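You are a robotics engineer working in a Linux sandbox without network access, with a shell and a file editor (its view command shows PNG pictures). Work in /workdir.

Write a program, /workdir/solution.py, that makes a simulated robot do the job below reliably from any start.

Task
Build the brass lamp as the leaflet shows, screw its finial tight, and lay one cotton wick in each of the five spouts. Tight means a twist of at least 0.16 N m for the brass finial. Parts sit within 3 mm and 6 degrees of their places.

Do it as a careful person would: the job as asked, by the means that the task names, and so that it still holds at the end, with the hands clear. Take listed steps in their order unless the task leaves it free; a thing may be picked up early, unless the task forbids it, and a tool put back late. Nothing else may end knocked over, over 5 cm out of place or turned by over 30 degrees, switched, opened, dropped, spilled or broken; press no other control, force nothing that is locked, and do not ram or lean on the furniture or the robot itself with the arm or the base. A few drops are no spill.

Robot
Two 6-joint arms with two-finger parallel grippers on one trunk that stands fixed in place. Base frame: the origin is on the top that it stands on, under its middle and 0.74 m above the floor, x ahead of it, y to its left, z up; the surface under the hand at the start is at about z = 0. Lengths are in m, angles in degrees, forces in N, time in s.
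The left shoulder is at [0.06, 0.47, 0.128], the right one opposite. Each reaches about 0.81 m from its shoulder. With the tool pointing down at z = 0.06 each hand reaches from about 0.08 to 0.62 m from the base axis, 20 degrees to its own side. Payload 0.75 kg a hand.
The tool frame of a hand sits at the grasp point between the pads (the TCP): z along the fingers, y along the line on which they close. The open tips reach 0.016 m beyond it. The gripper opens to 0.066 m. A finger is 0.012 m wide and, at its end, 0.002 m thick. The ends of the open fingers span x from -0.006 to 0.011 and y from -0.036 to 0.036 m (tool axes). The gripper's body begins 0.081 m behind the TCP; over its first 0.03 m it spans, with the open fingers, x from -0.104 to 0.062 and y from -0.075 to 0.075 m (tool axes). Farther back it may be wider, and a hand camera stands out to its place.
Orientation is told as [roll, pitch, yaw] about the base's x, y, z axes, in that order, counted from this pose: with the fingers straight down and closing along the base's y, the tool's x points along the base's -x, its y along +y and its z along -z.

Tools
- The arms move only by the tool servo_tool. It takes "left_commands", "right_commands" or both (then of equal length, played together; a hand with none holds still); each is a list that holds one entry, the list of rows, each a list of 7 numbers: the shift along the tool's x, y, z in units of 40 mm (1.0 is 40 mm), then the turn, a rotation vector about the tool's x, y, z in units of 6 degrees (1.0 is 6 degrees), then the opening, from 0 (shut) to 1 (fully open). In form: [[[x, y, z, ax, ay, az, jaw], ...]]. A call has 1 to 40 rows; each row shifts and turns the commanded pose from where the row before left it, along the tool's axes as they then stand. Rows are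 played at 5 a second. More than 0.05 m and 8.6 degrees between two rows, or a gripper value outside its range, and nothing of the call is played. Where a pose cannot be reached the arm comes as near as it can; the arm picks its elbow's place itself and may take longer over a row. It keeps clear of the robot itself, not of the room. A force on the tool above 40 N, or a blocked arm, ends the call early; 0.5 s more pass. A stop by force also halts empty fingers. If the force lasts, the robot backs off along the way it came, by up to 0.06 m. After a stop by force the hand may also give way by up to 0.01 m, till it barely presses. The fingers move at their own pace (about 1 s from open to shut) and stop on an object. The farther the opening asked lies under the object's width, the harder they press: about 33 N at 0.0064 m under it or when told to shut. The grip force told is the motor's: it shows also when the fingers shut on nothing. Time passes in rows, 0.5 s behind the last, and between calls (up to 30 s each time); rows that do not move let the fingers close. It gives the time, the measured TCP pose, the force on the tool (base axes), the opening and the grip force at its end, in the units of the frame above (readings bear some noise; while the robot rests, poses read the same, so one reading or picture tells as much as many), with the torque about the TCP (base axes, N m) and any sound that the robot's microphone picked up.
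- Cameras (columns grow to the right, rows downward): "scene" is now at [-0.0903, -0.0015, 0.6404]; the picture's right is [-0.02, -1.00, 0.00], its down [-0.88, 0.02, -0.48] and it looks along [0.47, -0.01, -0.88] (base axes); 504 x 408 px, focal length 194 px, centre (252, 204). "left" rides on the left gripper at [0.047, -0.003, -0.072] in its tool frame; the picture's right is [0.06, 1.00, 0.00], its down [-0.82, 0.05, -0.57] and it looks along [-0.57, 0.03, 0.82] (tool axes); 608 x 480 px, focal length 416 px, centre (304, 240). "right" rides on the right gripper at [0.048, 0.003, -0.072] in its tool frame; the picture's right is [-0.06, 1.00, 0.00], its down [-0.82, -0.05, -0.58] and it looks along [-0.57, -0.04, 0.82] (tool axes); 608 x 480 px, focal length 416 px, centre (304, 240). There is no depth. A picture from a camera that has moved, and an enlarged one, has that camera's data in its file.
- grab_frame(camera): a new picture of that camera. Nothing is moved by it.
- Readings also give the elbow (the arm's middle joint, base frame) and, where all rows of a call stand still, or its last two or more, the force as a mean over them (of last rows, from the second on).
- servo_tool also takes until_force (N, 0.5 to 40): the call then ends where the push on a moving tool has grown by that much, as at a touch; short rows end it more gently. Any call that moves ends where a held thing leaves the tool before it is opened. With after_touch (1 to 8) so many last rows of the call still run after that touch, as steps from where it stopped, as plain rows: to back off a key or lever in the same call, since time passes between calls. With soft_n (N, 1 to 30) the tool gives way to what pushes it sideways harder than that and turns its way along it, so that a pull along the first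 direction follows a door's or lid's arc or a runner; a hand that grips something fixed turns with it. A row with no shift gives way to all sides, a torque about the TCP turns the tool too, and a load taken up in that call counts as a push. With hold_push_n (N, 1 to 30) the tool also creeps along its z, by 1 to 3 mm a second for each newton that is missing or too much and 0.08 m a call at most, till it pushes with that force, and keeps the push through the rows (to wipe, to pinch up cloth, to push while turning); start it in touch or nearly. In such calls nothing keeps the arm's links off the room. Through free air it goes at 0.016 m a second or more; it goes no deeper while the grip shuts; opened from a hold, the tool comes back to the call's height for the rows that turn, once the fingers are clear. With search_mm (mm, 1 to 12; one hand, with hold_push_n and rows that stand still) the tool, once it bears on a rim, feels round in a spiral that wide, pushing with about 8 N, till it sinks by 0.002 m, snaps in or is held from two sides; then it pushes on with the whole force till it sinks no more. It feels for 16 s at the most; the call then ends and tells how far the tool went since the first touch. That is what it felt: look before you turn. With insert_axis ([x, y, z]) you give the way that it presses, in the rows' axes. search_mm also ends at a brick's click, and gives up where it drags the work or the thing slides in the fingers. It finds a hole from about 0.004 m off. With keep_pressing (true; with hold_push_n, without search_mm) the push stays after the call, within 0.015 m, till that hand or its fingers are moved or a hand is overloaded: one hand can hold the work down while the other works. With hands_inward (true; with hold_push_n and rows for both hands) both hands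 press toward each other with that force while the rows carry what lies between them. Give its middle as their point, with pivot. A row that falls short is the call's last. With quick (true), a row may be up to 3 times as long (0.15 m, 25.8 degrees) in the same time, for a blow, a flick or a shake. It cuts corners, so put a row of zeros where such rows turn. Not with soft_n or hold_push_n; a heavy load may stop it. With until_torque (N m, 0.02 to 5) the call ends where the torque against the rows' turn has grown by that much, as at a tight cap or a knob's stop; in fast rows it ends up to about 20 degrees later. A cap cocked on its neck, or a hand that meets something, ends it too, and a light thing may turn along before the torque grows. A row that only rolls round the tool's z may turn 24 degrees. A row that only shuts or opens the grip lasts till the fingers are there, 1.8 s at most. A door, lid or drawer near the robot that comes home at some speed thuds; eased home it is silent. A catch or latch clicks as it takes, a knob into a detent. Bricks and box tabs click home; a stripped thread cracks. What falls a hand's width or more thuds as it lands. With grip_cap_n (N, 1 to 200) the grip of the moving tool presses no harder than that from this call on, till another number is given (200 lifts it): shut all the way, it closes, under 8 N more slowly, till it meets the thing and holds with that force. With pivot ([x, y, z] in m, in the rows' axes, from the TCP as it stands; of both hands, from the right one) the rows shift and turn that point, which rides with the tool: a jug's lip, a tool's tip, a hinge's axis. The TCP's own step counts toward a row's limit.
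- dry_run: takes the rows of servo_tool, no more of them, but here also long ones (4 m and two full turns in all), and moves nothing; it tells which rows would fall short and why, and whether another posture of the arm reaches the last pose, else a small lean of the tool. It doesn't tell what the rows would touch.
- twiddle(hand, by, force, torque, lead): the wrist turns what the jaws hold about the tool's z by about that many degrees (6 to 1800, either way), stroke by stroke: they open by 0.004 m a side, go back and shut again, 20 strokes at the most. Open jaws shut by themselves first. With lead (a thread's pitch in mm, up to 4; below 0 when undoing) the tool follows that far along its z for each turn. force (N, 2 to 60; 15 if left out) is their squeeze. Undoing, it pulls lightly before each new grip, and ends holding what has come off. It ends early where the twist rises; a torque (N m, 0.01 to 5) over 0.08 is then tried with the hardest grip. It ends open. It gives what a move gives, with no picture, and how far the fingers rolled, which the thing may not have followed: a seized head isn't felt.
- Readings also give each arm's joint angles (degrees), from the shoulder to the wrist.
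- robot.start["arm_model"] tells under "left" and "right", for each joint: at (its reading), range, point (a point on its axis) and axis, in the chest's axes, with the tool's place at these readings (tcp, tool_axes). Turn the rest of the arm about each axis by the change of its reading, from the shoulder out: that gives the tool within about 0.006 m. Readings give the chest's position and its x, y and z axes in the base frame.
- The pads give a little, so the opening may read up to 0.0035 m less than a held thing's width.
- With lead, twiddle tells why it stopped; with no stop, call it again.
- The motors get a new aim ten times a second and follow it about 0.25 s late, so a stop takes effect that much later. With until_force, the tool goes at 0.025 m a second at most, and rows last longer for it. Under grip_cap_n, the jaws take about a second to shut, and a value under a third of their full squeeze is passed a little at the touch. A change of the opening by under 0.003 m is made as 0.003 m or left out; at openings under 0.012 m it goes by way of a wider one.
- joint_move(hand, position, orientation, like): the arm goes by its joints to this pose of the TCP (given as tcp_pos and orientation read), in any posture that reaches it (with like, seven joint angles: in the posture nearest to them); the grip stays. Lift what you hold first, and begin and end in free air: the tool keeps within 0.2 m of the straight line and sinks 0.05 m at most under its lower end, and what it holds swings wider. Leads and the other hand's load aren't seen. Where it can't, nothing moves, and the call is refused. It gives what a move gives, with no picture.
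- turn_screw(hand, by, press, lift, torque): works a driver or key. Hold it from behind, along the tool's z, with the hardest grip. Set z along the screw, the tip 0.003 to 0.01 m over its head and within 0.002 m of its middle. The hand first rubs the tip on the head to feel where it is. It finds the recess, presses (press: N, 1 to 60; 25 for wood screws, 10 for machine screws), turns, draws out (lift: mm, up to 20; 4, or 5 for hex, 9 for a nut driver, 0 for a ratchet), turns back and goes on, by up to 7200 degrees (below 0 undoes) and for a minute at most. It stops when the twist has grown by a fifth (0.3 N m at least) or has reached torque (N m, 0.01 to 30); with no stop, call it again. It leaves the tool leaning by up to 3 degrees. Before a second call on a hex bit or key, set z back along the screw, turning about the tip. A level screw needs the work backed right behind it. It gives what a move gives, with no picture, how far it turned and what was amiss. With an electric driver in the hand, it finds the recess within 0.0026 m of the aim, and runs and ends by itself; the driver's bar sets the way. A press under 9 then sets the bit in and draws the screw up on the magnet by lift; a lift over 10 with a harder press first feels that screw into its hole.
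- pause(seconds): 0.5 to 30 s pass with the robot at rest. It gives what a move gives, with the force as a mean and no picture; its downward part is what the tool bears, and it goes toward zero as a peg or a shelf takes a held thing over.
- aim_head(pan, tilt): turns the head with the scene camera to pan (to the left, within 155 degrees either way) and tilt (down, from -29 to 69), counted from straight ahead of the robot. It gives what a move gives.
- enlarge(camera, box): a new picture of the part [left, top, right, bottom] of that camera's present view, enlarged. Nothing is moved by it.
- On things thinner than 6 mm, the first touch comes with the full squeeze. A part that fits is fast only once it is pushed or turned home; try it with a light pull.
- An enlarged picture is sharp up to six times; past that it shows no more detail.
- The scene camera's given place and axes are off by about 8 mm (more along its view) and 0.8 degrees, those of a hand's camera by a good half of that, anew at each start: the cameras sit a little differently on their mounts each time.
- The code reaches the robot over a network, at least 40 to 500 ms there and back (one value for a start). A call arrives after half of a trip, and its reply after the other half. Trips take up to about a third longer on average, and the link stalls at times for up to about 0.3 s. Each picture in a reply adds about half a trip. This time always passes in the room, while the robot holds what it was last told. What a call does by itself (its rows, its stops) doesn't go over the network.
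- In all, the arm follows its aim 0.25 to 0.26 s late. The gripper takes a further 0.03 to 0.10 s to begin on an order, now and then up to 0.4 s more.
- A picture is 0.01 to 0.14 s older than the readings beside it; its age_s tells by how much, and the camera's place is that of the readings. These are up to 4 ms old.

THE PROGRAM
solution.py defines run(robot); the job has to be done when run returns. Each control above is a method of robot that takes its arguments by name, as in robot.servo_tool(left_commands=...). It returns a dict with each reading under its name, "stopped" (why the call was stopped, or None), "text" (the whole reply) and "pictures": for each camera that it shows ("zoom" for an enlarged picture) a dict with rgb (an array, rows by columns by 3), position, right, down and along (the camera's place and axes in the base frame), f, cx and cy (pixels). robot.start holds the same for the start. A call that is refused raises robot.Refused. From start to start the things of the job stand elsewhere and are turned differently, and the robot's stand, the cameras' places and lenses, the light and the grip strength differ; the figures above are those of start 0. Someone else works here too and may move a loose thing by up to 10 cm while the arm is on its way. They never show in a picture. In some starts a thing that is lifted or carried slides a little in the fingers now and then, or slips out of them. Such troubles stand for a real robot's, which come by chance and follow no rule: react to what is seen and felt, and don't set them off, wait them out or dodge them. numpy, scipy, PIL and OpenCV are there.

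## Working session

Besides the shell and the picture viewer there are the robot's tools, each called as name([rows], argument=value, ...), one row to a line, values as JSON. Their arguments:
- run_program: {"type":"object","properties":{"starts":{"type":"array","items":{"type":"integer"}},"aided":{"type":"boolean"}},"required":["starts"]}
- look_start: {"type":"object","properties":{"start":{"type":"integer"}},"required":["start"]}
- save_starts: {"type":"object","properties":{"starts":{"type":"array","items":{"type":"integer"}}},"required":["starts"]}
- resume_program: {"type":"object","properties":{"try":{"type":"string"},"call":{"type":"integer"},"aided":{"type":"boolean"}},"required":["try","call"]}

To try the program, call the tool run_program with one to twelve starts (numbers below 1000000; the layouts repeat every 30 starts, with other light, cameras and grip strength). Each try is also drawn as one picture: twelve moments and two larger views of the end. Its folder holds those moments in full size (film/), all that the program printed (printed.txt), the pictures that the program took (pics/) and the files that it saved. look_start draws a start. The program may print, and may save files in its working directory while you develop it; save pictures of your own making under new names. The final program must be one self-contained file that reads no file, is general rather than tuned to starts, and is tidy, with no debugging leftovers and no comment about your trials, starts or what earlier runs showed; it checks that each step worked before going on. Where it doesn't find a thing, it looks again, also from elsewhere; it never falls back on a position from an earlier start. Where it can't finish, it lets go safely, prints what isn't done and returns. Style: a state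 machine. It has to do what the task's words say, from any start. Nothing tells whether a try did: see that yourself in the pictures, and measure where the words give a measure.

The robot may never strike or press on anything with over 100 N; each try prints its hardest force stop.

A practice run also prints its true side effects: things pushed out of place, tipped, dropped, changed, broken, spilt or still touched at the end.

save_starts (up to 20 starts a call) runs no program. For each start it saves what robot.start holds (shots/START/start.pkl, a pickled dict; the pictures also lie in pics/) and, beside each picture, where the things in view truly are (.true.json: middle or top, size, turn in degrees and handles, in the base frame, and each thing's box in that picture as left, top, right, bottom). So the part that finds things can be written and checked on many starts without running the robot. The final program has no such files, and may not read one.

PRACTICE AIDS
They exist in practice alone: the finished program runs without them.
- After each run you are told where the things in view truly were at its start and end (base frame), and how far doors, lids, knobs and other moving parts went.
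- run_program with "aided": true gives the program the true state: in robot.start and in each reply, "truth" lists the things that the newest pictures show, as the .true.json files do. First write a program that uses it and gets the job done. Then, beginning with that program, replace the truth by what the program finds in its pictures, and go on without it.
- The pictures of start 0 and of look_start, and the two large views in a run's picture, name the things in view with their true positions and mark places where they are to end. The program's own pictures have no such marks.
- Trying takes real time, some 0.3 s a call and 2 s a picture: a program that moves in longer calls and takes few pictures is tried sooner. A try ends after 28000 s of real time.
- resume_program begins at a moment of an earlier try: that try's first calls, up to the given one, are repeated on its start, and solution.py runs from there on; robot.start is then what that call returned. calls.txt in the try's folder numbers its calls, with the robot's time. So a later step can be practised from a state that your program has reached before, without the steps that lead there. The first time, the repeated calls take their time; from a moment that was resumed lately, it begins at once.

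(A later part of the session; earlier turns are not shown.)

```bash
cd /workdir && cat src/g_plan.py
```

```text
# ---------------------------------------------------------------------------- planning

def posture_cost(arm, q):
    """Low for postures in which the arm moves freely and precisely, infinite if forbidden."""
    _, _, elbow, forearm, wrist, hand = np.moveaxis(np.abs(q) / DEG, -1, 0)
    cost = (2 * ramp(wrist, 35, 11) + ramp(wrist, 112, 124) + 3 * ramp(elbow, 40, 20)
            + 2 * ramp(elbow, 140, 156) + (forearm / 90) ** 2 + ramp(hand, 130, 171))
    for shunned in arm.shunned:
        cost = cost + 4 * ramp(norm(q - shunned), 45 * DEG, 15 * DEG)
    return np.where(arm.linkage.allows(q, 4 * DEG), cost, np.inf)


def rate(world, arm, stages, width=FULL_OPENING, skip=(), others=None, room=1 * MM):
    """The cost of passing the tool through the stages, each a list of candidate poses.

    It is infinite where a pose is out of reach or leaves less than room to something.
    """
    q = np.stack([arm.joints(stage) for stage in stages], 1)
    cost = posture_cost(arm, q).max(1)
    cost[np.abs(np.diff(q, axis=1)).max((1, 2), initial=0) > 70 * DEG] = np.inf
    for stage in range(len(stages)):
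        left = np.nonzero(np.isfinite(cost))[0]
        for some in np.array_split(left, 1 + len(left) // 300) if len(left) else ():
            balls = arm_balls(arm, q[some, stage], width)
            ground, furniture, parts = world.gaps(balls, skip).min(-1)
            gap = np.minimum.reduce([furniture, parts, own_gap(arm, q[some, stage]) + room + 0.008])
            if others is not None:
                gap = np.minimum(gap, ball_gaps(balls, others).min(-1) - 0.016)
            clear = (gap > room) & (ground > room / 2)
            cost[some] += np.where(clear, 3 * ramp(gap, room + 0.012, room) / len(stages), np.inf)
    return cost


def backed_off(tool, distance=0.05):
    """The pose from which the tool approaches a grasp, and to which it withdraws."""
    return tool.shifted(distance * (0.15 * UP - tool.axis))


@dataclass
class Transfer:
    """How an arm takes a part (grip: the tool in the part's axes) and where it lets it go.

    start is the part's pose, turned by whichever of its symmetries suits the grip. The
    fingers come with the given opening and stop at width.
    """
    cost: float
    arm: Arm
    part: Part
    start: Pose
    grip: Pose
    opening: float
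    width: float
    goal: Pose


def plan_transfer(world, arms, part, grasps, goals, goal_costs, hover):
    """The cheapest way to bring a part to one of the goals, coming down from the height hover.

    The fingers open less wide where there is no room for more.
    """
    shape, best = part.shape, None
    grasps = [(grip, width) for grip, width in grasps
              if np.min(shape.distance(grip.apply(hand_balls(width + 3 * MM)[:, :3]))
                        - hand_balls(width)[:, 3]) > -0.5 * MM]
    grips, width = Pose.stack([grip for grip, _ in grasps]), max(width for _, width in grasps)
    turns = Pose.upright(np.zeros(3), shape.spins())
    if shape.reversible:
        over = Pose(shape.height * UP, turn(X, math.pi)) @ turns
        turns = Pose(np.vstack([turns.p, over.p]), np.vstack([turns.R, over.R]))

    def askew(tools):
        """A cost for fingers that don't close level with each other."""
        return (np.maximum(np.abs(tools.R[:, 2, 1]) - abs(grips.R[0, 2, 1]), 0) / 0.25) ** 2

    def placing_costs(arm, start, grip):
        places = goals @ grip
        rise = np.outer(hover - goals.p[:, 2], UP)
        stages = [places, backed_off(places, shape.withdrawal), places.shifted(rise / 2),
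                  places.shifted(rise)]
        way = np.nan_to_num(norm(arm.joints(places) - arm.joints(start @ grip)))
        return goal_costs + askew(places) + rate(world, arm, stages, width + shape.play, [part]) + way / 4

    picks = (part.pose @ turns @ grips[:, None]).flattened()
    stages = [picks, backed_off(picks, 0.025), backed_off(picks), picks.shifted(0.04 * UP)]
    for opening in (width + 16 * MM, width + 8 * MM)[int(part.in_dish):]:
        for arm in arms:
            crossing = 3 * ramp(-arm.side * part.middle[1], -0.05, 0.2)
            pick_costs = askew(picks) + crossing + rate(world, arm, stages, opening, [part])
            pick_costs = pick_costs.reshape(len(grasps), -1)
            for index in np.argsort(pick_costs.min(1)):
                if pick_costs[index].min() >= (best.cost if best else np.inf):
                    break
                grip, start = grips[index], part.pose @ turns[np.argmin(pick_costs[index])]
                costs = pick_costs[index].min() + placing_costs(arm, start, grip)
                if costs.min() < (best.cost if best else np.inf):
                    best = Transfer(costs.min(), arm, part, start, grip, opening, width,
                                    goals[np.argmin(costs)])
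        if best:
            return best
    return None


def spout_costs(world, arms, yaws):
    """For each turn of the dish on the rod, how hard its farthest spout is to reach with a wick."""
    seats = Pose.upright(world.rod(SEATS[DISH] + 0.04), yaws)[:, None] @ WICK_SEATS
    costs = []
    for tilt, roll in itertools.product((-90, -75, 75, 90), (-20, -10, 0, 10, 20)):
        rolled = Pose.upright(np.zeros(3), (roll + 180 * (tilt < 0)) * DEG)
        tools = seats @ rolled @ next(WICK.grasps([tilt]))[0]
        costs += [posture_cost(arm, arm.joints(tools)) + (roll / 12) ** 2 for arm in arms]
    return np.minimum(np.min(costs, 0), 12).max(1)


def plan_threading(world, arms, part):
    """To the rod; where the hand can't follow all the way, the part slides the rest."""
    slides = np.array([1, 10, 20, 30, 40, 55])[:, None] * MM
    spins = np.arange(0, 360, 10) * DEG
    goals = Pose.upright(world.rod(SEATS[part.shape] + slides[..., None]), spins).flattened()
    costs = slides / 0.012 + (spout_costs(world, arms, spins) if part.shape is DISH else 0 * spins)
    return plan_transfer(world, arms, part, part.shape.grasps(range(-30, 61, 5)), goals,
                         costs.ravel(), ROD_TOP + 0.02)


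def plan_wick(world, arms, wick, seat):
    """To its seat in the dish, rolled about its length if that helps.

    The deeper grip is preferred, and a higher drop is the last resort.
    """
    goals = seat @ Pose.upright(np.zeros(3), np.arange(0, 360, 10) * DEG)
    tilts = [*range(-90, -44, 5), *range(45, 96, 5)]
    grasps = list(WICK.grasps(tilts))
    deep, shallow, best = grasps[:len(tilts)], grasps[len(tilts):], None
    for some, drop, cost in ((deep, 0.7, 0), (shallow, 0.7, 1.5), (shallow, 4, 6)):
        if best is None or best.cost > 2 * cost:
            plan = plan_transfer(world, arms, wick, some, goals.shifted(drop * MM * UP), cost,
                                 seat.p[2] + 0.04)
            best = min(filter(None, (best, plan)), key=lambda plan: plan.cost, default=None)
    return best


@dataclass
class Stroke:
    """How an arm turns the finial: with the tool at this tilt, half either way from a heading."""
    arm: Arm
    tilt: int
    yaw: float
    half: float

    @property
    def step(self):
        """The turn per row that keeps the wrist at an easy pace."""
        return min(22 * DEG, 0.065 / max(math.sin(self.tilt * DEG), 0.01))

    @property
    def pace(self):
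        return self.half / (20 + 4 * self.half / self.step)

    def tool(self, point):
        """The tool's pose in the middle of a stroke, with the finial's foot at that point."""
        return Pose.upright(point, self.yaw) @ next(FINIAL.grasps([self.tilt]))[0]


def plan_strokes(world, arms, skip):
    """The longest sweep about the rod for each arm and each tilt, the quickest first."""
    yaws, strokes = np.arange(0, 360, 5) * DEG, []
    for arm in arms:
        for tilt in range(0, 41, 5):
            stages = [Stroke(arm, tilt, yaws, 0).tool(world.rod(z)) for z in (ROD_TOP + 5 * MM, SEATS[FINIAL])]
            q = arm.joints(stages[0])
            free = np.isfinite(rate(world, arm, stages, 2 * FINIAL.radius + FINIAL.play, skip))
            free &= (q[:, 2] > 27 * DEG) & (q[:, 4] > 20 * DEG)
            onward = free & np.roll(free, -1) & (np.abs(np.roll(q, -1, 0) - q).max(1) < 15 * DEG)
            runs = [np.argmin(np.roll(onward, -first)) for first in range(len(yaws))]
            half = min(max(runs) * 2.5 * DEG, 150 * DEG)
            if half > 15 * DEG:
                strokes.append(Stroke(arm, tilt, yaws[np.argmax(runs)] + max(runs) * 2.5 * DEG, half))
    return sorted(strokes, key=lambda stroke: -stroke.pace)


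def plan_screwing(world, stroke, part):
    """To the rod's tip, held as the stroke needs it."""
    goals = Pose.upright(world.rod(ROD_TOP), np.array([stroke.yaw]))
    return plan_transfer(world, [stroke.arm], part, [next(FINIAL.grasps([stroke.tilt]))], goals, 0.0,
                         ROD_TOP + 0.02)


def free_spots(world, part, taker, count=10):
    """Roomy places on the board, near the lamp or near the arm that is to take the part next."""
    grid = np.stack(np.meshgrid(np.arange(-0.1, 0.091, 0.03), np.arange(-0.24, 0.241, 0.03), BOARD_TOP), -1)
    spots = world.board.apply(grid.reshape(-1, 3))
    size = max(part.shape.radius, part.shape.height / 2) + 0.01
    gap = np.minimum(world.parts_distance(spots + 0.015 * UP, [part]), world.rails_distance(spots)) - size
    cost = 2 * ramp(gap, 0.045, 0) + norm(flat(spots - world.foot.pose.p)) / 0.15
    if taker:
        cost += 8 * ramp(norm(flat(spots - taker.linkage.shoulder)), 0.35, 0.65)
    order = [index for index in np.argsort(cost) if gap[index] > 0]
    chosen = []
    for index in order:
        if len(chosen) < count and all(norm(spots[index] - spots[other]) > 0.05 for other in chosen):
            chosen.append(index)
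    return spots[chosen], cost[chosen]


def plan_standing(world, arms, part, taker=None):
    """To a free place on the board, upright."""
    spots, costs = free_spots(world, part, taker)
    goals = Pose.upright(spots[:, None], np.arange(0, 360, 20) * DEG).flattened()
    return plan_transfer(world, arms, part, part.shape.grasps(range(-60, 71, 5)), goals,
                         np.repeat(costs, 18), 0.06)


def plan_laying(world, arms, part, taker=None):
    """To a free place, on its side with its top toward a shoulder, where it is easily stood up."""
    shape, goals, goal_costs = part.shape, [], []
    tilt = shape.rests[np.argmin(np.abs(shape.rests - math.pi / 2))]
    for spot, cost in zip(*free_spots(world, part, taker)):
        toward = min((arm.linkage.shoulder - spot for arm in arms), key=norm)
        for yaw in math.atan2(toward[1], toward[0]) + np.array([-30, 30]) * DEG:
            for spin in (0, math.pi):
                axes = turn(UP, yaw) @ turn(Y, tilt) @ turn(UP, spin)
                goals.append(world.rested(shape, Pose(spot + 0.03 * UP - axes @ shape.middle, axes)))
                goal_costs.append(cost)
    return plan_transfer(world, arms, part, shape.grasps(range(-170, 181, 10)), Pose.stack(goals),
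                         np.array(goal_costs), 0.07)


def viewpoints(arm, targets, yaws, tilts, distances, dip=0.0):
    """Tool poses whose camera has a target at dip beyond its middle, away from the fingers."""
    mount = arm.calibration.mount
    offsets = mount.p + np.outer(distances, turn(Y, dip) @ mount.axis)
    axes = tool_axes(np.radians(yaws)[:, None], np.radians(tilts)).reshape(-1, 1, 3, 3)
    return Pose(np.reshape(targets, (-1, 1, 1, 3)) - (axes @ offsets[..., None])[..., 0], axes).flattened()


def plan_calibration(world, arm, random, count=7):
    """Postures that look at the board's corners and edges and differ as much as they can."""
    spots = np.array([[-1, 1, 0], [1, 1, 0], [-1, 0.4, 0], [1, 0.3, 0]]) * [*BOARD_HALF, 0] * [1, arm.side, 1]
    poses = viewpoints(arm, world.board.apply(spots), range(0, 360, 20), (-10, 10, 30, 45), (0.2, 0.3), 8 * DEG)
    cost = rate(world, arm, [poses], room=0.035) + 0.5 * random.random(len(poses.p))
    cost[poses.p[:, 2] < 0.08] = np.inf
    q = arm.joints(poses[cost < min(cost.min() + 2.5, 1e3)])
    chosen = [arm.q]
    for _ in range(count if len(q) else 0):
        apart = norm((q[:, None] - np.array(chosen)) * [1.5, 1.5, 1, 1, 1, 0.5]).min(1)
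        chosen.append(q[np.argmax(apart)])
    tour, chosen = chosen[:1], chosen[1:]
    while chosen:
        tour.append(chosen.pop(np.argmin(norm(np.array(chosen) - tour[-1]))))
    return tour[1:]


def plan_view(world, arm, target, tilts, distances, dip=8 * DEG):
    """The easiest posture from which the camera sees the target, or None."""
    poses = viewpoints(arm, target, range(0, 360, 20), tilts, distances, dip)
    cost = rate(world, arm, [poses], room=0.02)
    return arm.joints(poses[np.argmin(cost)]) if np.isfinite(cost.min()) else None


def plan_watching(world, arm, slopes, points, others, later, screen, wanted):
    """A posture from which the camera sees the points at the rod's tip from the side.

    slopes are the angles (degrees) at which it may look down, and the view should show offsets
    along wanted. others are balls to keep clear of, later those it had better keep clear of,
    and screen those that may hide the points.
    """
    target = world.rod(ROD_TOP + 0.01)
    poses = viewpoints(arm, target, range(0, 360, 10), 47 - np.array(slopes), (0.19, 0.23), 8 * DEG)
    poses = Pose(np.vstack([poses.p, arm.pose.p]), np.vstack([poses.R, arm.pose.R[None]]))
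    cost = rate(world, arm, [poses], others=others, room=0.008)
    cameras = poses @ arm.calibration.mount
    sights = target - cameras.p
    slope = angle_between(sights[-1], UP) / DEG - 90
    stays = (angle_between(cameras.axis[-1], sights[-1]) < 12 * DEG and norm(sights[-1]) < 0.25
             and min(slopes) - 3 < slope < max(slopes) + 3)
    cost[-1] += -2 if stays else np.inf
    across = norm(np.cross(unit(flat(sights)), wanted))
    cost += norm(wanted) * (6 * ramp(across, 0.95, 0.5) + 20 * ramp(across, 0.5, 0))
    q = arm.joints(poses)
    for index in np.nonzero(np.isfinite(cost))[0]:
        cost[index] += 5 * hidden_by(screen, cameras.p[index], points).mean() + 5 * in_the_way(arm, q[index], later)
    if not np.isfinite(cost.min()):
        raise Setback(f"the {arm.name} hand finds no place to watch the rod from")
    return q[np.argmin(cost)]


def waypoints_near(arm, ends, random, count=70):
    """Random postures round each end of a route and above the way between them."""
    sizes = random.choice([0.02, 0.04, 0.08], (count, 1))
    twists = sizes * (random.normal(size=(count, 6)) * [1, 1, 0.7, 3, 3, 3] + [0, 0, 1.2, 0, 0, 0])
    twists[:3] = np.outer([0.05, 0.12, 0.2], [0, 0, 1, 0, 0, 0])
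    between = ends[0] + random.random((count, 6)) * (ends[1] - ends[0])
    between += random.random((count, 1)) * (np.radians([0, -25, 100, 0, 85, 0]) - between) * [0, 1, 1, 1, 1, 0]
    between[:, 0] += random.normal(size=count) * 20 * DEG
    q = np.vstack([between] + [arm.joints(arm.calibration.tool(end).nudged(twists)) for end in ends])
    return q[arm.linkage.allows(q)]


def plan_route(world, arm, goal, others, room, random):
    """Waypoints that take the arm to the goal's joint angles, or None."""
    def measure(q):
        balls = arm_balls(arm, q, max(arm.width, arm.jaw), arm.held)
        return balls[..., :3], np.vstack([world.gaps(balls), [ball_gaps(balls, others) - 0.01]])

    def free(q):
        """Where every ball keeps the room, or gains on what little it has at the ends."""
        places, gaps = measure(q)
        needed = np.minimum(*(gap - 2 * MM + 0.25 * norm(places - place) for place, gap in zip(
            end_places, np.moveaxis(end_gaps, 1, 0)[:, :, None])))
        return (own_gap(arm, q) > own_room) & np.all(gaps > np.minimum(needed, room), (0, 2))

    def obstacle(a, b):
        """A posture between a and b that isn't free, or None."""
        path = np.linspace(a, b, 3 + int(np.abs(b - a) @ [0.5, 0.5, 0.4, 0.2, 0.2, 0.1] / 0.02))[1:-1]
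        for some in (path[::5], path):
            blocked = some[~free(some)]
            if len(blocked):
                return blocked[len(blocked) // 2]
        return None

    ends = np.array([arm.q, goal])
    end_places, end_gaps = measure(ends)
    own_room = min(0, own_gap(arm, ends).min() - 3 * MM)
    if obstacle(*ends) is None:
        return ends[1:]
    nodes = waypoints_near(arm, ends, random)
    nodes = np.vstack([ends, nodes[free(nodes)]])
    weights = np.array([2, 2, 2, 1, 1, 0.5])
    starts = (nodes * weights)[:, None]
    stops = starts.swapaxes(0, 1)
    straight = ramp(nodes[:, 2], 50 * DEG, 25 * DEG)  # a straight arm feels forces that aren't there
    lengths = norm(stops - starts) + 0.3 + straight + straight[:, None]
    checked = np.zeros(lengths.shape, bool)
    for _ in range(150):
        onward, route = dijkstra(lengths, indices=1, return_predecessors=True)[1], [0]
        if onward[0] < 0:
            break
        while route[-1] != 1:
            route.append(onward[route[-1]])
        for a, b in sorted(zip(route, route[1:]), key=min):
            blocked = None if checked[a, b] else obstacle(nodes[a], nodes[b])
            if blocked is not None:
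                lengths[a, b] = lengths[b, a] = np.inf
                lengths += 0.3 * ~checked * ramp(rod_distance(blocked * weights, starts, stops), 0.35, 0)
                break
            checked[a, b] = checked[b, a] = True
        else:
            return nodes[route[1:]]
    return None
```

```bash
cd /workdir && cat src/d_shapes.py src/e_world.py
```

```text
# ---------------------------------------------------------------------------- the parts

def crease_edge(inner, outer):
    return is_brass(inner) * is_brass(outer)


def box_distance(points, middle, half):
    beyond = np.abs(points - middle) - half
    return norm(np.maximum(beyond, 0)) + np.minimum(beyond.max(-1), 0)


def rod_distance(points, start, end):
    span = end - start
    share = np.clip(np.sum((points - start) * span, -1) / (np.sum(span ** 2, -1) + 1e-12), 0, 1)
    return norm(points - start - share[..., None] * span)


class Shape:
    """A turned part, given by its profile (radius and height in mm) from the bottom up.

    grips pairs each height at which the fingers may hold it with how far their tips pass
    the axis; holes are the radii of the bore in its bottom and top face; hollow continues
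    the profile inward from the top rim. The fingers press with at most squeeze (N), open by
    play to let it go, and draw back by withdrawal.
    """
    CELL, BORDER = 0.5 * MM, 30 * MM

    def __init__(self, name, mass, profile, grips=(), holes=(3.6, 3.6), hollow=(),
                 squeeze=200, play=16, withdrawal=45):
        self.name, self.mass, self.squeeze = name, mass, squeeze
        self.play, self.withdrawal = play * MM, withdrawal * MM
        self.profile, self.grips, self.holes = (np.array(v) * MM for v in (profile, grips, holes))
        self.radius, self.height = self.profile.max(0)
        self.middle = UP * self.height / 2
        self.reversible = np.allclose(self.profile[::-1] * [1, -1] + [0, self.height], self.profile)
        section = np.vstack([self.profile[0] * [0, 1], self.profile, self.profile[-1] * [0, 1]])
        self.normals = unit(np.diff(section, axis=0)[:, ::-1] * [1, -1])
        if hollow:
            section = np.vstack([section[:-1], np.array(hollow) * MM])
        self.floor = section[-1, 1]
        size = (np.array([self.height + self.BORDER, self.radius]) + self.BORDER) / self.CELL
        solid = np.zeros(size.astype(int), np.uint8)
        cv2.fillPoly(solid, [np.int32((section + [0, self.BORDER]) / self.CELL * 16)], 1, shift=4)
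        self.field = self.CELL * (ndimage.distance_transform_edt(1 - solid)
                                  - ndimage.distance_transform_edt(solid) + solid)
        self.rests = self.resting_tilts(solid)

    def resting_tilts(self, solid):
        """The tilts of the axis at which the part lies still on a level top."""
        rows, columns = np.nonzero(solid)
        balance = np.array([0, np.average(rows, weights=columns) * self.CELL - self.BORDER])
        corners = np.vstack([self.profile, self.profile * [-1, 1]])
        hull = corners[cv2.convexHull(np.float32(corners / MM), returnPoints=False)[:, 0]]
        tilts = set()
        for a, b in zip(hull, np.roll(hull, -1, 0)):
            along = unit(b - a)
            if -1 * MM < (balance - a) @ along < norm(b - a) + 1 * MM and norm(b - a) > 5.5 * MM:
                tilt = math.acos(along[0])
                tilts.add(round(min(tilt, math.pi - tilt) if self.reversible else tilt, 2))
        return np.array(sorted(tilts))

    def resting_axes(self):
        for tilt in self.rests:
            lying = 0.1 < tilt < math.pi - 0.1
            for yaw in range(0, 360, 15) if lying else [0]:
                yield turn(UP, yaw * DEG) @ turn(Y, tilt)

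    def radius_at(self, height):
        return np.interp(height, self.profile[:, 1], self.profile[:, 0])

    def rings(self, count=24):
        around = heading(np.arange(count) * 2 * math.pi / count)
        return self.profile[:, :1, None] * around + self.profile[:, 1:, None] * UP

    def distance(self, points):
        """Signed distance of points, given in the part's own axes, from its surface."""
        cell = np.stack([points[..., 2] + self.BORDER, np.hypot(points[..., 0], points[..., 1])], -1)
        cell /= self.CELL
        inside = np.clip(cell, 0, np.array(self.field.shape) - 1)
        index = np.rint(inside).astype(int)
        return self.field[index[..., 0], index[..., 1]] + self.CELL * norm(cell - inside)

    def against_background(self, eye, points, normals):
        """Which outline points have none of the part just outside them, seen from the eye."""
        points = points + 0.7 * MM * normals
        reach = max(2 * self.radius, self.height)
        steps = np.arange(-reach, reach, 2 * MM)[:, None]
        probes = points[:, None] + unit(points - eye)[:, None] * steps
        return self.distance(probes).min(1) > 0.1 * MM

    def silhouette(self, eye):
        facing = math.atan2(eye[1], eye[0])
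        around = heading(facing + np.arange(0.5, 72) * 5 * DEG)
        points, tangents, outward = [], [], []
        for i, (radius, height) in enumerate(self.profile):
            circle = radius * around + height * UP
            faces = self.normals[i:i + 2, :1, None] * around + self.normals[i:i + 2, 1:, None] * UP
            rim = np.prod(np.sum(faces * (eye - circle), -1), 0) < 0
            rim[::2] &= radius > 18 * MM
            points.append(circle[rim])
            tangents.append(np.cross(UP, around[rim]))
            outward.append(faces.sum(0)[rim])
        for a, b, (out, up) in zip(self.profile, self.profile[1:], self.normals[1:]):
            cosine = (out * a[0] - up * (eye[2] - a[1])) / (out * norm(eye[:2]) + 1e-12)
            count = round(norm(b - a) / (2 * MM))
            for side in (-1, 1) if abs(cosine) < 1 and count else ():
                radial = heading(facing + side * math.acos(cosine))
                plane = np.array([radial, UP])
                points.append((a + np.outer((np.arange(count) + 0.5) / count, b - a)) @ plane)
                tangents.append(np.tile((b - a) @ plane, (count, 1)))
                outward.append(np.tile([out, up] @ plane, (count, 1)))
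        points, tangents, outward = map(np.vstack, (points, tangents, outward))
        return points, sight_normals(eye, points, tangents, outward)

    def face_edges(self, eye):
        """The bore and the near rim of the end face that is turned toward the eye."""
        around = heading(math.atan2(eye[1], eye[0]) + np.arange(-11.5, 12) * 15 * DEG)
        for end, (radius, height), hole in zip((0, -1), self.profile[[0, -1]], self.holes):
            height = self.floor if end else height
            if hole and unit(eye - height * UP)[2] * self.normals[end, 1] > 0.15:
                circles = [(hole, around, hole_edge)]
                if radius < 0.03 and self.normals[end] @ self.normals[1 if end == 0 else -2] < 0.8:
                    circles.append((radius, around[7:17], crease_edge))
                for size, radial, judge in circles:
                    points = size * radial + height * UP
                    if self.distance(points + 4 * MM * unit(eye - points)).min() > 0:
                        yield points, sight_normals(eye, points, np.cross(UP, radial), radial), judge

    def outline(self, picture, pose, edge=brass_edge):
        eye = pose.inverse().at(picture.pose.p)
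        points, normals = self.silhouette(eye)
        free = self.against_background(eye, points, normals)
        for points, normals, judge in [(points[free], normals[free], edge), *self.face_edges(eye)]:
            yield pose.apply(points), normals @ pose.R.T, judge

    def stacked_outline(self, picture, pose):
        return self.outline(picture, pose, stacked_edge)

    def lumps(self):
        """Point sets whose convex hulls make up the part."""
        rings = self.rings()
        return [rings[i:i + 2].reshape(-1, 3) for i in range(len(rings) - 1)]

    def paint(self, picture, pose, canvas, zoom=1.0, corner=0.0):
        for lump in self.lumps():
            pixels = (picture.project(pose.apply(lump)) - corner) * zoom
            cv2.fillConvexPoly(canvas, cv2.convexHull(np.int32(pixels * 8)), 1, shift=3)
        return canvas

    def balls(self):
        """A coarse cover of the part, for carrying it clear of other things."""
        points = np.vstack([self.rings(10).reshape(-1, 3) * [share, share, 1] for share in (0.4, 1)])
        return np.column_stack([points, np.full(len(points), self.radius / 4)])

    def grasps(self, tilts):
        """Tool poses in the part's axes for these tilts (degrees), and the fingers' width."""
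        for height, overshoot in self.grips:
            for tilt in tilts:
                axes = tool_axes(0.0, tilt * DEG)
                yield (Pose(height * UP - axes @ (FINGERTIP - overshoot * UP), axes),
                       2 * self.radius_at(height))

    def spins(self):
        """The turns about its axis that leave the part looking the same."""
        return np.arange(0, 360, 10) * DEG


class Dish(Shape):
    """The oil dish: a bowl with five spouts, which is held by its slanting wall."""
    SPOUT_AXES = turn(UP, np.arange(5) * 72 * DEG)
    # One side of a spout: root and tip of its upper edge, tip and root of its lower edge.
    SPOUT = np.array([[57.3, 8, 24.8], [68.6, 6.6, 22.7], [68.8, 6.6, 18.4], [55, 8, 16]]) * MM
    BOWL = np.array([(54.2, 25), (50, 13)])
    WALL, WALL_SLANT = np.array([54.3, 0, 20.5]) * MM, 23 * DEG

    def resting_axes(self):
        return (turn(UP, yaw * DEG) @ turn(Y, tilt) for tilt in (0, math.pi) for yaw in range(0, 72, 6))

    def distance(self, points):
        radius = np.hypot(points[..., 0], points[..., 1])
        angle = wrap(5 * np.arctan2(points[..., 1], points[..., 0])) / 5
        short = 69 * MM - radius * np.cos(angle)
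        spout = np.maximum.reduce([
            np.abs(radius * np.sin(angle)) - 6.6 * MM - 0.12 * short, -short, short - 16 * MM,
            points[..., 2] - 22.7 * MM - 0.19 * short, 18.4 * MM - 0.176 * short - points[..., 2]])
        return np.minimum(super().distance(points), spout)

    def silhouette(self, eye):
        groups = [super().silhouette(eye)]
        left, right = self.SPOUT, self.SPOUT * [1, -1, 1]
        edges = [(side[a], side[b]) for side in (left, right) for a, b in ((0, 1), (2, 3))]
        for axes in self.SPOUT_AXES:
            middle = axes @ (left.mean(0) * [1, 0, 1])
            for a, b in np.array(edges + [(left[2], right[2])]) @ axes.T:
                points = a + np.outer(np.linspace(0.15, 0.85, 4), b - a)
                groups.append((points, sight_normals(eye, points, b - a, points - middle)))
        return map(np.vstack, zip(*groups))

    def bowl_outline(self, picture, pose):
        """The silhouette, and both edges of the dark inner wall, which glare doesn't reach."""
        yield next(self.outline(picture, pose, shiny_edge))
        eye = pose.inverse().at(picture.pose.p)
        angles = (np.arange(5)[:, None] * 72 + np.arange(12, 61, 3)).ravel() * DEG
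        for (radius, height), judge in zip(self.BOWL * MM, (wall_top_edge, wall_foot_edge)):
            radial = heading(angles)
            points = radius * radial + height * UP
            probes = points[:, None] + unit(eye - points)[:, None] * np.arange(3, 40, 2)[:, None] * MM
            wall_shows = np.sum((eye - points) * (0.37 * UP - 0.93 * radial), 1) > 0.05 * norm(eye - points)
            seen = wall_shows & (self.distance(probes).min(1) > 0)
            normals = sight_normals(eye, points, np.cross(UP, radial), radial)
            yield pose.apply(points[seen]), normals[seen] @ pose.R.T, judge

    def lumps(self):
        spout = np.vstack([self.SPOUT, self.SPOUT * [1, -1, 1]])
        return super().lumps() + [spout @ axes.T for axes in self.SPOUT_AXES]

    def grasps(self, tilts):
        for between in (29 * DEG, 43 * DEG):
            wall = Pose.upright(np.zeros(3), between) @ Pose(self.WALL, turn(Y, self.WALL_SLANT))
            for tilt in tilts:
                for yaw in (-90 * DEG, 90 * DEG) if abs(tilt) < 42 else ():
                    axes = tool_axes(yaw, tilt * DEG)
                    yield wall @ Pose(-axes @ (FINGERTIP - 4 * MM * UP), axes), 4 * MM

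    def spins(self):
        return np.arange(5) * 72 * DEG


FOOT = Shape("foot", 1.0, [(66, 0), (66, 5), (60.5, 6.5), (60, 11), (45, 18), (28, 28), (28, 32)],
             holes=(0, 0))
BELL = Shape("bell piece", 0.1, [(26, 0), (26, 3), (24.4, 9.6), (21.4, 16), (17, 21), (12.6, 25),
                                 (14, 28.5), (13.2, 32)], [(31.5, 6)])
LARGE_COLLAR = Shape("large collar", 0.1, [(13, 0), (26.3, 2), (27, 3), (27, 8), (26.3, 9), (13, 11)],
                     [(8, 5)])
VASE = Shape("vase piece", 0.1, [(11, 0), (15.5, 6), (17.3, 13), (14.5, 22), (10.7, 31), (11, 38),
                                 (12, 45)], [(42, 8)])
SMALL_COLLAR = Shape("small collar", 0.05, [(11, 0), (19.3, 2), (20, 3), (20, 8), (19.3, 9), (11, 11)],
                     [(8, 5)])
BEAD = Shape("stem bead", 0.05, [(10, 0), (14.2, 5), (15, 10), (14.2, 15), (10, 20)], [(11, 7)])
FLARED = Shape("flared piece", 0.05, [(13, 0), (13, 8), (22, 20), (22, 25)], [(22.5, 8)])
DISH = Dish("oil dish", 0.2, [(13, 0), (13, 4), (44, 8), (51, 11), (55, 17.5), (58, 25)],
            hollow=[*Dish.BOWL.tolist(), (49, 12), (0, 12)])
SLEEVE = Shape("top sleeve", 0.03, [(10, 0), (11.5, 2.5), (11.5, 15.5), (10, 18)], [(11, 6)])
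FINIAL = Shape("finial", 0.08, [(11.8, 0), (11.8, 16), (7, 16.1), (7, 18.5), (10.3, 23.5), (11.7, 28),
                                (9.8, 34.5), (6.3, 44), (0.9, 62)], [(11, 5), (28, 5)], holes=(3, 0))
WICK = Shape("wick", 0.0, [(3.2, 0), (3.2, 52)], [(21.5, 3.8), (19.5, 2.3)], holes=(0, 0),
             squeeze=15, play=8, withdrawal=30)

STACK = [BELL, LARGE_COLLAR, VASE, SMALL_COLLAR, BEAD, FLARED, DISH, SLEEVE]
SEATS = dict(zip(STACK + [FINIAL], BOARD_TOP + np.cumsum([part.floor for part in [FOOT] + STACK])))
ROD_RADIUS, ROD_TOP = 3 * MM, BOARD_TOP + 0.217
THREAD_RADIUS, THREAD_LENGTH, PITCH = 2.75 * MM, 11 * MM, 1 * MM
THREAD_START = ROD_TOP - 5 * MM  # the finial sinks this far before its thread takes
WICK_SEATS = Pose(np.zeros(3), Dish.SPOUT_AXES) @ Pose(np.array([20, 0, 15.2]) * MM, turn(Y, 80 * DEG))


# ---------------------------------------------------------------------------- the room

@dataclass(eq=False)
class Part:
    """A part and its pose: in the room or, while it is held, in the tool's axes."""
    shape: Shape
    pose: Pose
    score: float = 0.0

    @property
    def middle(self):
        return self.pose.at(self.shape.middle)

    @property
    def in_dish(self):
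        return self.middle[2] > SEATS[DISH]


def balls_in(low, high, radius):
    """Balls (x, y, z, radius) that fill a box; all given in mm."""
    lines = [np.linspace(a + radius, b - radius, 1 + math.ceil((b - a - 2 * radius) / (1.7 * radius + 1)))
             for a, b in zip(low, high)]
    return np.stack(np.meshgrid(*lines, [radius]), -1).reshape(-1, 4) * MM


def moved_balls(pose, balls):
    points = pose.apply(balls[..., :3])
    return np.concatenate([points, np.broadcast_to(balls[..., 3:], points.shape[:-1] + (1,))], -1)


FINGER_BALLS = np.vstack([
    balls_in((back, 0, z - half), (front, 2 * half, z + half), half) for z, back, front, half in (
        (15, -1.5, 7.7, 1), (11, -3, 9, 1.8), (6, -5, 10, 3), (-1, -7, 12, 4.5), (-11, -11, 14, 7),
        (-24, -16, 18, 9.5), (-40, -24, 22, 13), (-57, -29, 25, 15))])
BODY_BALLS = np.vstack([
    balls_in((-34, -77, -104), (22, 77, -70), 12),
    balls_in((-110, -28, -142), (-54, 28, -89), 14),
    balls_in((24, -23, -106), (66, 23, -68), 14),
    balls_in((-62, -18, -136), (-26, 18, -100), 18)])
WRIST_BALLS = balls_in((-38, -38, -235), (38, 38, -95), 38)


def hand_balls(width):
    finger = FINGER_BALLS + [0, width / 2, 0, 0]
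    return np.vstack([finger, finger * [1, -1, 1, 1], BODY_BALLS, WRIST_BALLS])


def link_balls(arm, q):
    """Balls along the upper arm and the forearm."""
    elbow, wrist, _, _ = arm.linkage.chain(q + arm.calibration.offsets)
    shoulder = arm.linkage.shoulder
    points = np.stack([a + share * (b - a) for a, b in ((shoulder, elbow), (elbow, wrist))
                       for share in (0.17, 0.33, 0.5, 0.67, 0.83, 1)][2:], -2)
    balls = np.concatenate([points, np.full(points.shape[:-1] + (1,), 0.04)], -1)
    return moved_balls(arm.calibration.base, balls)


def arm_balls(arm, q, width=FULL_OPENING, held=None):
    """The links, the hand and what it holds, as balls in the room."""
    hand = hand_balls(width)
    if held:
        hand = np.vstack([hand, moved_balls(held.pose, held.shape.balls())])
    return np.concatenate([link_balls(arm, q), moved_balls(arm.calibration.tool(q), hand)], -2)


def ball_gaps(these, those):
    """The gap between each of these balls and the nearest of those."""
    those = np.swapaxes(those, -1, -2)
    squares = (np.sum(these[..., :3] ** 2, -1, keepdims=True) - 2 * these[..., :3] @ those[..., :3, :]
               + np.sum(those[..., :3, :] ** 2, -2, keepdims=True))
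    return (np.sqrt(np.maximum(squares, 0)) - these[..., 3:] - those[..., 3:, :]).min(-1)


def own_gap(arm, q):
    """The gap between the hand's body and the arm that carries it."""
    body = moved_balls(arm.calibration.tool(q), BODY_BALLS)
    return ball_gaps(link_balls(arm, q)[..., :-1, :], body).min(-1)


def in_the_way(arm, q, balls):
    return ball_gaps(arm_balls(arm, q), balls).min() < 0.02


def hidden_by(balls, eye, points):
    """Which points lie behind any of the balls, seen from the eye."""
    rays, centres = points - eye, balls[:, :3] - eye
    depth = unit(rays) @ centres.T
    aside = np.sum(centres ** 2, -1) - depth ** 2
    return np.any((aside < balls[:, 3] ** 2) & (depth > 0.02) & (depth < norm(rays)[:, None]), 1)


class World:
    """What is known of the room: the board, the loose parts and the lamp as far as built."""
    POST = np.array([[0, 0, -0.05], [0, 0, 0.05], [-0.08, 0, 0.65]])

    def __init__(self, board):
        self.board, self.stand = board, np.zeros(3)  # stand: where the robot's base frame truly lies
        self.loose, self.built = [], []
        self.foot = self.rails = None
        self.doubtful = None  # a part that should be on the rod but hasn't been seen there

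    @property
    def parts(self):
        return [part for part in [self.foot, self.doubtful, *self.built, *self.loose] if part]

    def confirm(self):
        self.built.append(self.doubtful)
        self.doubtful = None

    def on_board(self, points):
        return (points - self.board.p) @ self.board.R

    def rod(self, height):
        return flat(self.foot.pose.p) + height * UP

    def placed(self, shape):
        return next((part for part in self.built if part.shape is shape), None)

    def move_lamp(self, point):
        """Notes a new place of the foot, and so of all that sits on it."""
        for part in self.parts[1:]:
            if part.in_dish or part not in self.loose:
                part.pose = part.pose.shifted(flat(point - self.foot.pose.p))
        self.foot = Part(FOOT, Pose.upright(flat(point) + BOARD_TOP * UP))

    def empty_seats(self):
        """Where the wicks are to lie in the spouts that have none yet."""
        seats = self.placed(DISH).pose @ WICK_SEATS
        wicks = [part.middle for part in self.built if part.shape is WICK]
        return [seats[k] for k in range(5) if all(norm(seats[k].at(WICK.middle) - wick) > 0.02 for wick in wicks)]

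    def behind_lamp(self, eye, point):
        """Whether the foot or the dish is in the way from the eye to a point on the board."""
        share = (SEATS[DISH] + 0.022 - point[2]) / (eye[2] - point[2])
        if self.placed(DISH) and share < 1 and norm(flat(point + share * (eye - point) - self.rod(0))) < 0.08:
            return True
        return norm(flat(point - self.rod(0))) < FOOT.radius

    def in_work_area(self, points):
        x, y = np.moveaxis(self.on_board(points)[..., :2], -1, 0)
        return (x > -0.3) & (x < BOARD_HALF[0] + 0.035) & (np.abs(y) < BOARD_HALF[1] + 0.1)

    def rails_distance(self, points):
        if self.rails is None:
            return np.inf
        return box_distance(np.abs(self.on_board(points) - self.rails), RAIL_OFFSET * X, RAIL_HALF)

    def ground_distance(self, points):
        local = self.on_board(points)
        board = box_distance(local, UP * (BOARD_TOP - 0.05), np.append(BOARD_HALF, 0.05))
        return np.minimum(np.minimum(local[..., 2], board), self.rails_distance(points))

    def ground_height(self, points):
        """The top of the table, board, rails or foot; unknown rails may be anywhere on the board."""
        on_board = np.all(np.abs(self.on_board(points)[..., :2]) < BOARD_HALF, -1)
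        on_rails = self.rails is None or self.rails_distance(flat(points) + BOARD_TOP * UP) < 0.5 * MM
        on_foot = np.interp(norm(flat(points - self.rod(0))), *FOOT.profile[:0:-1].T, right=0)
        return on_board * np.where(on_rails, RAIL_TOP, BOARD_TOP + on_foot)

    def furniture_distance(self, points):
        """From the camera post, the arms' bases, the leaflet and what stands behind the board."""
        local = self.on_board(points)
        behind = local[..., 0] - BOARD_HALF[0] - 8 * MM
        leaflet = np.maximum.reduce([0.94 * (0.364 * local[..., 2] - behind), local[..., 2] - 0.27,
                                     np.abs(local[..., 1]) - 0.33])
        points = points - self.stand
        mirrored = np.abs(points) * Y + points * (X + UP)
        return np.minimum.reduce([
            leaflet, np.maximum(-behind + 0.01, local[..., 2] - 0.12),
            rod_distance(points, *self.POST[:2]) - 0.054, rod_distance(points, *self.POST[1:]) - 0.04,
            box_distance(mirrored, np.array([0, 0.47, 0]), np.array([0.135, 0.075, 0.02])),
            box_distance(mirrored, np.array([0.06, 0.47, 0.08]), np.array([0.05, 0.05, 0.08]))])

    def parts_distance(self, points, skip=()):
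        """From the rod and the parts, up to 0.1 m."""
        distance = np.full(points.shape[:-1], 0.1)
        if self.foot and self.foot not in skip:
            rod = rod_distance(points, self.rod(0.03), self.rod(ROD_TOP - ROD_RADIUS)) - ROD_RADIUS
            distance = np.minimum(distance, rod)
        for part in self.parts:
            if part not in skip:
                size = max(part.shape.radius, part.shape.height / 2)
                near = np.sum((points - part.middle) ** 2, -1) < (size + 0.08) ** 2
                local = (points[near] - part.pose.p) @ part.pose.R
                distance[near] = np.minimum(distance[near], part.shape.distance(local))
        return distance

    def gaps(self, balls, skip=()):
        """Each ball's gaps to the ground, to the furniture and to the parts."""
        points = balls[..., :3]
        return np.array([self.ground_distance(points), self.furniture_distance(points),
                         self.parts_distance(points, skip)]) - balls[..., 3]

    def rested(self, shape, pose, way=-UP):
        """The pose shifted along a downward direction until the part touches the ground."""
        points = shape.rings().reshape(-1, 3)
        for _ in range(6):
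            gap = self.ground_distance(pose.apply(points)).min()
            pose = pose.shifted(way * gap / max(-way[2], 0.3))
        return pose

    def nearest_edge(self, shape, pose):
        """The direction of a board edge that the part may be leaning on, or None."""
        beyond = np.abs(self.on_board(pose.apply(shape.rings().reshape(-1, 3)))[:, :2]) - BOARD_HALF
        if beyond.max(1).min() > 6 * MM or beyond.max() < -2 * MM:
            return None
        return self.board.R[:, 1 - np.argmax(beyond.max(0))]
```

```bash
cd /workdir && sed -n 130,321p src/c_arm.py; cat dev/t74.py; cat dev/edit.py
```

```text
            return np.concatenate(parts)

        result = least_squares(residuals, self.values / self.DOUBT, loss="soft_l1", f_scale=2,
                               max_nfev=25, ftol=1e-4)
        self.set(result.x * self.DOUBT)
        return norm(misfit(self.camera(boards[0]), *boards[1:])) if boards else np.zeros(0)


def finger_outline(picture, tool, width):
    eye = tool.inverse().at(picture.pose.p)
    for side in (-1, 1):
        corners = (FINGER + [0, width / 2, 0]) * [1, side, 1]
        for a, b, outward in ((0, 1, X + side * Y), (2, 3, UP - side * Y), (3, 4, -X - side * Y)):
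            along = corners[b] - corners[a]
            points = corners[a] + np.outer(np.linspace(0.12, 0.88, 6 if a == 2 else 14), along)
            yield tool.apply(points), sight_normals(eye, points, along, outward) @ tool.R.T, finger_edge


class Arm:
    """One arm, driven joint by joint so that sag and friction can be allowed for.

    A joint rests anywhere in a band about its command. The band's two ends are predicted
    from the weight on the joint; the command itself is tracked from call to call.
    """
    SAG = np.array([0, 0.19, 0.12, 0.95, 0.42, 0]) * DEG
    DRAG = np.array([0, 0.09, 0, 0, 0, 0]) * DEG
    STICK = np.array([0.13, 0.53, 0.41, 0.08, 0.18, 0.14]) * DEG

    def __init__(self, robot, name):
        self.robot, self.name = robot, name
        start = robot.start
        self.linkage = Linkage(start["arm_model"][name], np.array(start["chest position"]))
        self.side = np.sign(self.linkage.shoulder[1])
        self.held = None
        self.calibrated = self.parking = False
        self.bias = np.zeros(3)  # where this arm finds the rod, less where the head sees it
        self.shunned = []  # postures that have given trouble
        self.read(start)
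        self.jaw = self.width
        self.lose_track()
        self.calibration = Calibration(
            self.linkage, self.told.inverse() @ Picture(start["pictures"][name]).told)

    def read(self, reply):
        roll, pitch, yaw = np.radians(reply[self.name + "_orientation"])
        self.told = Pose(np.array(reply[self.name + "_tcp_pos"], float),
                         turn(UP, yaw) @ turn(Y, pitch) @ turn(X, roll) @ FINGERS_DOWN)
        self.q = self.linkage.inverse(self.told)
        self.width = reply[self.name + "_width"]
        self.reply = reply

    @property
    def pose(self):
        return self.calibration.tool(self.q)

    @property
    def load_pose(self):
        return self.pose @ self.held.pose

    @property
    def load_height(self):
        """The height of the held part's foot, as it stands to the rod."""
        return self.load_pose.p[2] - self.bias[2]

    def joints(self, pose):
        return self.calibration.joints(pose)

    def band(self, q):
        """Joint angle minus command for a joint that last moved up, and down."""
        torque = self.linkage.weight_torques(q, self.held.shape.mass if self.held else 0.0)
        friction = self.STICK + self.DRAG * np.abs(torque)
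        return self.SAG * torque - friction, self.SAG * torque + friction

    def lose_track(self):
        """Guesses the command after a call that has changed it in its own way."""
        self.command, self.tracked = self.q - np.mean(self.band(self.q), 0), False

    def jump(self, q):
        """Goes there by joint_move, after which the command is known exactly."""
        self.command = q - np.mean(self.band(q), 0)
        goal = self.linkage.forward(self.command)
        R = goal.R @ FINGERS_DOWN
        angles = math.atan2(R[2, 1], R[2, 2]), -math.asin(R[2, 0]), math.atan2(R[1, 0], R[0, 0])
        self.read(self.robot.joint_move(
            hand=self.name, position=goal.p.tolist(), orientation=np.degrees(angles).tolist(),
            like=np.degrees(np.insert(q * self.linkage.signs, 2, 0)).tolist()))
        self.tracked = True

    def regain_track(self):
        """Makes the command known again, drawing a nearly straight arm in a little for it."""
        if not self.tracked:
            tool = self.linkage.forward(self.q)
            inward = unit(flat(self.linkage.shoulder - tool.p)) * ramp(self.q[2], 30 * DEG, 20 * DEG)
            self.jump(self.linkage.inverse(tool.shifted(4 * MM * inward)))

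    def commands_for(self, path):
        """Joint commands that lead the joints from where they are along this path."""
        low, high = self.band(path)
        lag, before, commands = self.q - self.command, self.q, []
        for q, up, down in zip(path, low, high):
            moving = ramp(np.abs(q - before), 0.01 * DEG, 0.04 * DEG)
            lag = lag + moving * (np.where(q > before, up, down) - lag)
            commands.append(q - lag)
            before = q
        return np.array(commands)

    def rows_for(self, commands, quick):
        """servo_tool rows for these commands."""
        commands = np.vstack([self.command, commands])
        while True:
            poses = self.linkage.forward(commands)
            steps = poses[:-1].inverse() @ poses[1:]
            spins = rotation_vector(steps.R)
            long = np.nonzero((norm(steps.p) > 0.049) | (norm(spins) > (25 if quick else 8.5) * DEG))[0]
            if len(long) == 0:
                break
            commands = np.insert(commands, long + 1, (commands[long] + commands[long + 1]) / 2, 0)
        jaw = np.full((len(spins), 1), np.clip(self.jaw / FULL_OPENING, 0, 1))
        return np.hstack([steps.p / 0.04, spins / (6 * DEG), jaw])

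    def learn(self, before, commands):
        """Corrects the tracked command by where the joints have stopped after these commands."""
        expected = before
        for command, low, high in zip(commands, *self.band(commands)):
            expected = np.clip(expected, command + low, command + high)
        self.command = self.command + 0.35 * np.clip(self.q - expected, -2 * DEG, 2 * DEG)

    def timed(self, waypoints, speed=0.04):
        """One set of joint angles per row along the waypoints, easing in and out."""
        corners = np.vstack([self.q, waypoints])
        shares = np.linspace(0, 1, 9)[1:, None, None]
        dense = corners[:-1] + shares * np.diff(corners, axis=0)
        dense = np.vstack([self.q, dense.swapaxes(0, 1).reshape(-1, 6)])
        poses = self.linkage.forward(dense)
        steps = poses[1:].minus(poses[:-1])
        rows = np.maximum(norm(steps[:, :3]) / speed, norm(steps[:, 3:]) / (7 * DEG))
        rows = np.maximum(rows, np.abs(np.diff(dense, axis=0)).max(1) / (10 * DEG))
        done = np.concatenate([[0], np.cumsum(rows + 1e-9)])
        count = math.ceil(done[-1] + (1.2 if speed * done[-1] > 0.012 else 0))
        pace = np.minimum(np.minimum(np.arange(count) + 0.7, count - np.arange(count) - 0.55), 1.4)
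        marks = np.cumsum(pace) / pace.sum() * done[-1]
        return np.column_stack([np.interp(marks, done, column) for column in dense.T])

    def send(self, rows, **options):
        reply = self.robot.servo_tool(**{self.name + "_commands": [np.asarray(rows).tolist()]}, **options)
        self.read(reply)
        if reply["stopped"] or "out of reach" in reply["text"]:
            self.lose_track()
            raise Setback(f"the {self.name} arm was stopped: {reply['stopped'] or 'out of reach'}")

    def follow(self, path, still=0, touching=False, **options):
        """Plays one set of joint angles per row, then some rows that stand still."""
        if not self.linkage.allows(path, 0).all() or np.abs(np.diff(path, axis=0)).max(initial=0) > 1:
            raise Setback(f"the {self.name} arm can't follow that path")
        before, commands = self.q, self.commands_for(path)
        rows = self.rows_for(np.vstack([commands] + [commands[-1]] * still), options.get("quick"))
        for first in range(0, len(rows), 40):
            self.send(rows[first:first + 40], **options)
        self.command = commands[-1]
        keep(kind="move", arm=self.name, before=before, path=path, q=self.q, command=self.command, held=self.held and self.held.shape.name, still=still, learning=not touching, force=self.reply[self.name + "_contact_force"])  # dev
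        if not touching:
            self.learn(before, commands)

    def line(self, start, goal):
        """Joint angles along a straight line of the tool."""
        twist = goal.minus(start)
        count = 1 + int(max(norm(twist[:3]) / 0.008, norm(twist[3:]) / (4 * DEG)))
        twists = np.outer(np.arange(1, count + 1) / count, twist)
        path = self.joints(start.nudged(twists))
        if not self.linkage.allows(path).all():
            raise Setback(f"the {self.name} arm can't go straight there")
        return path

    def glide(self, goal, speed=0.012, still=0, touching=False):
        """Moves the tool straight to the goal; speed is the distance per row."""
        self.follow(self.timed(self.line(self.pose, goal), speed), still, touching)

    def settle(self, goal, tolerance, point=FINGERTIP, tries=8):
        """Glides there and corrects till a point of the tool is close enough; returns its miss."""
        for attempt in range(tries):
            self.glide(goal, speed=0.008, still=2)
            miss = self.pose.at(point) - goal.at(point)
            log("     settle", miss / MM)  # dev
            blocked = attempt > 0 and norm(miss) > 8 * MM
            if blocked or norm(miss / tolerance) < 1.12 ** attempt:
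                break
        return norm(miss)

    def set_jaw(self, width, rows=1, **options):
        self.jaw = width
        self.send([[0.0] * 6 + [float(np.clip(width / FULL_OPENING, 0, 1))]] * rows, **options)

exec(open('/workdir/dev/rec.py').read().split("if __name__")[0])
import time
r=Run('022_start71'); job=r.job(); world=job.world
pics={}
for c in (485,486,487):
    p=Picture(r.data(c)); p.pose=job.head; pics[c]=p
for k in r.kept:
    if k.get('kind')=='stray': pics[k['call']]=r.picture(k['picture'])
T=true_of(r.record[484][2],'wick'); off=world.rod(0)-np.array([0.377,0.028,0]); print('offset',off/MM)
for c,p in pics.items():
    t0=time.time(); ws=list(find_wicks(p,world)); print(c,'%.2f s'%(time.time()-t0))
    for w in ws:
        k=np.argmin([norm(w.middle-off-np.array(t[0])) for t in T])
        print('   ',k,(w.middle-off-np.array(T[k][0]))/MM,'yaw %.0f'%(np.degrees(wrap(2*(math.atan2(w.pose.axis[1],w.pose.axis[0])-T[k][1]*DEG)))/2),'slope %.0f (%d)'%(abs(90-angle_between(w.pose.axis,UP)/DEG),T[k][2]))
def edit(p,pairs):
    p='/workdir/'+p; s=open(p).read()
    for old,new in pairs:
        if isinstance(old,tuple):
            i=s.index(old[0]); j=s.index(old[1],i) if old[1] else len(s); s=s[:i]+new+s[j:]
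        else:
            assert s.count(old)==1,(p,old,s.count(old)); s=s.replace(old,new)
    open(p,'w').write(s)
```

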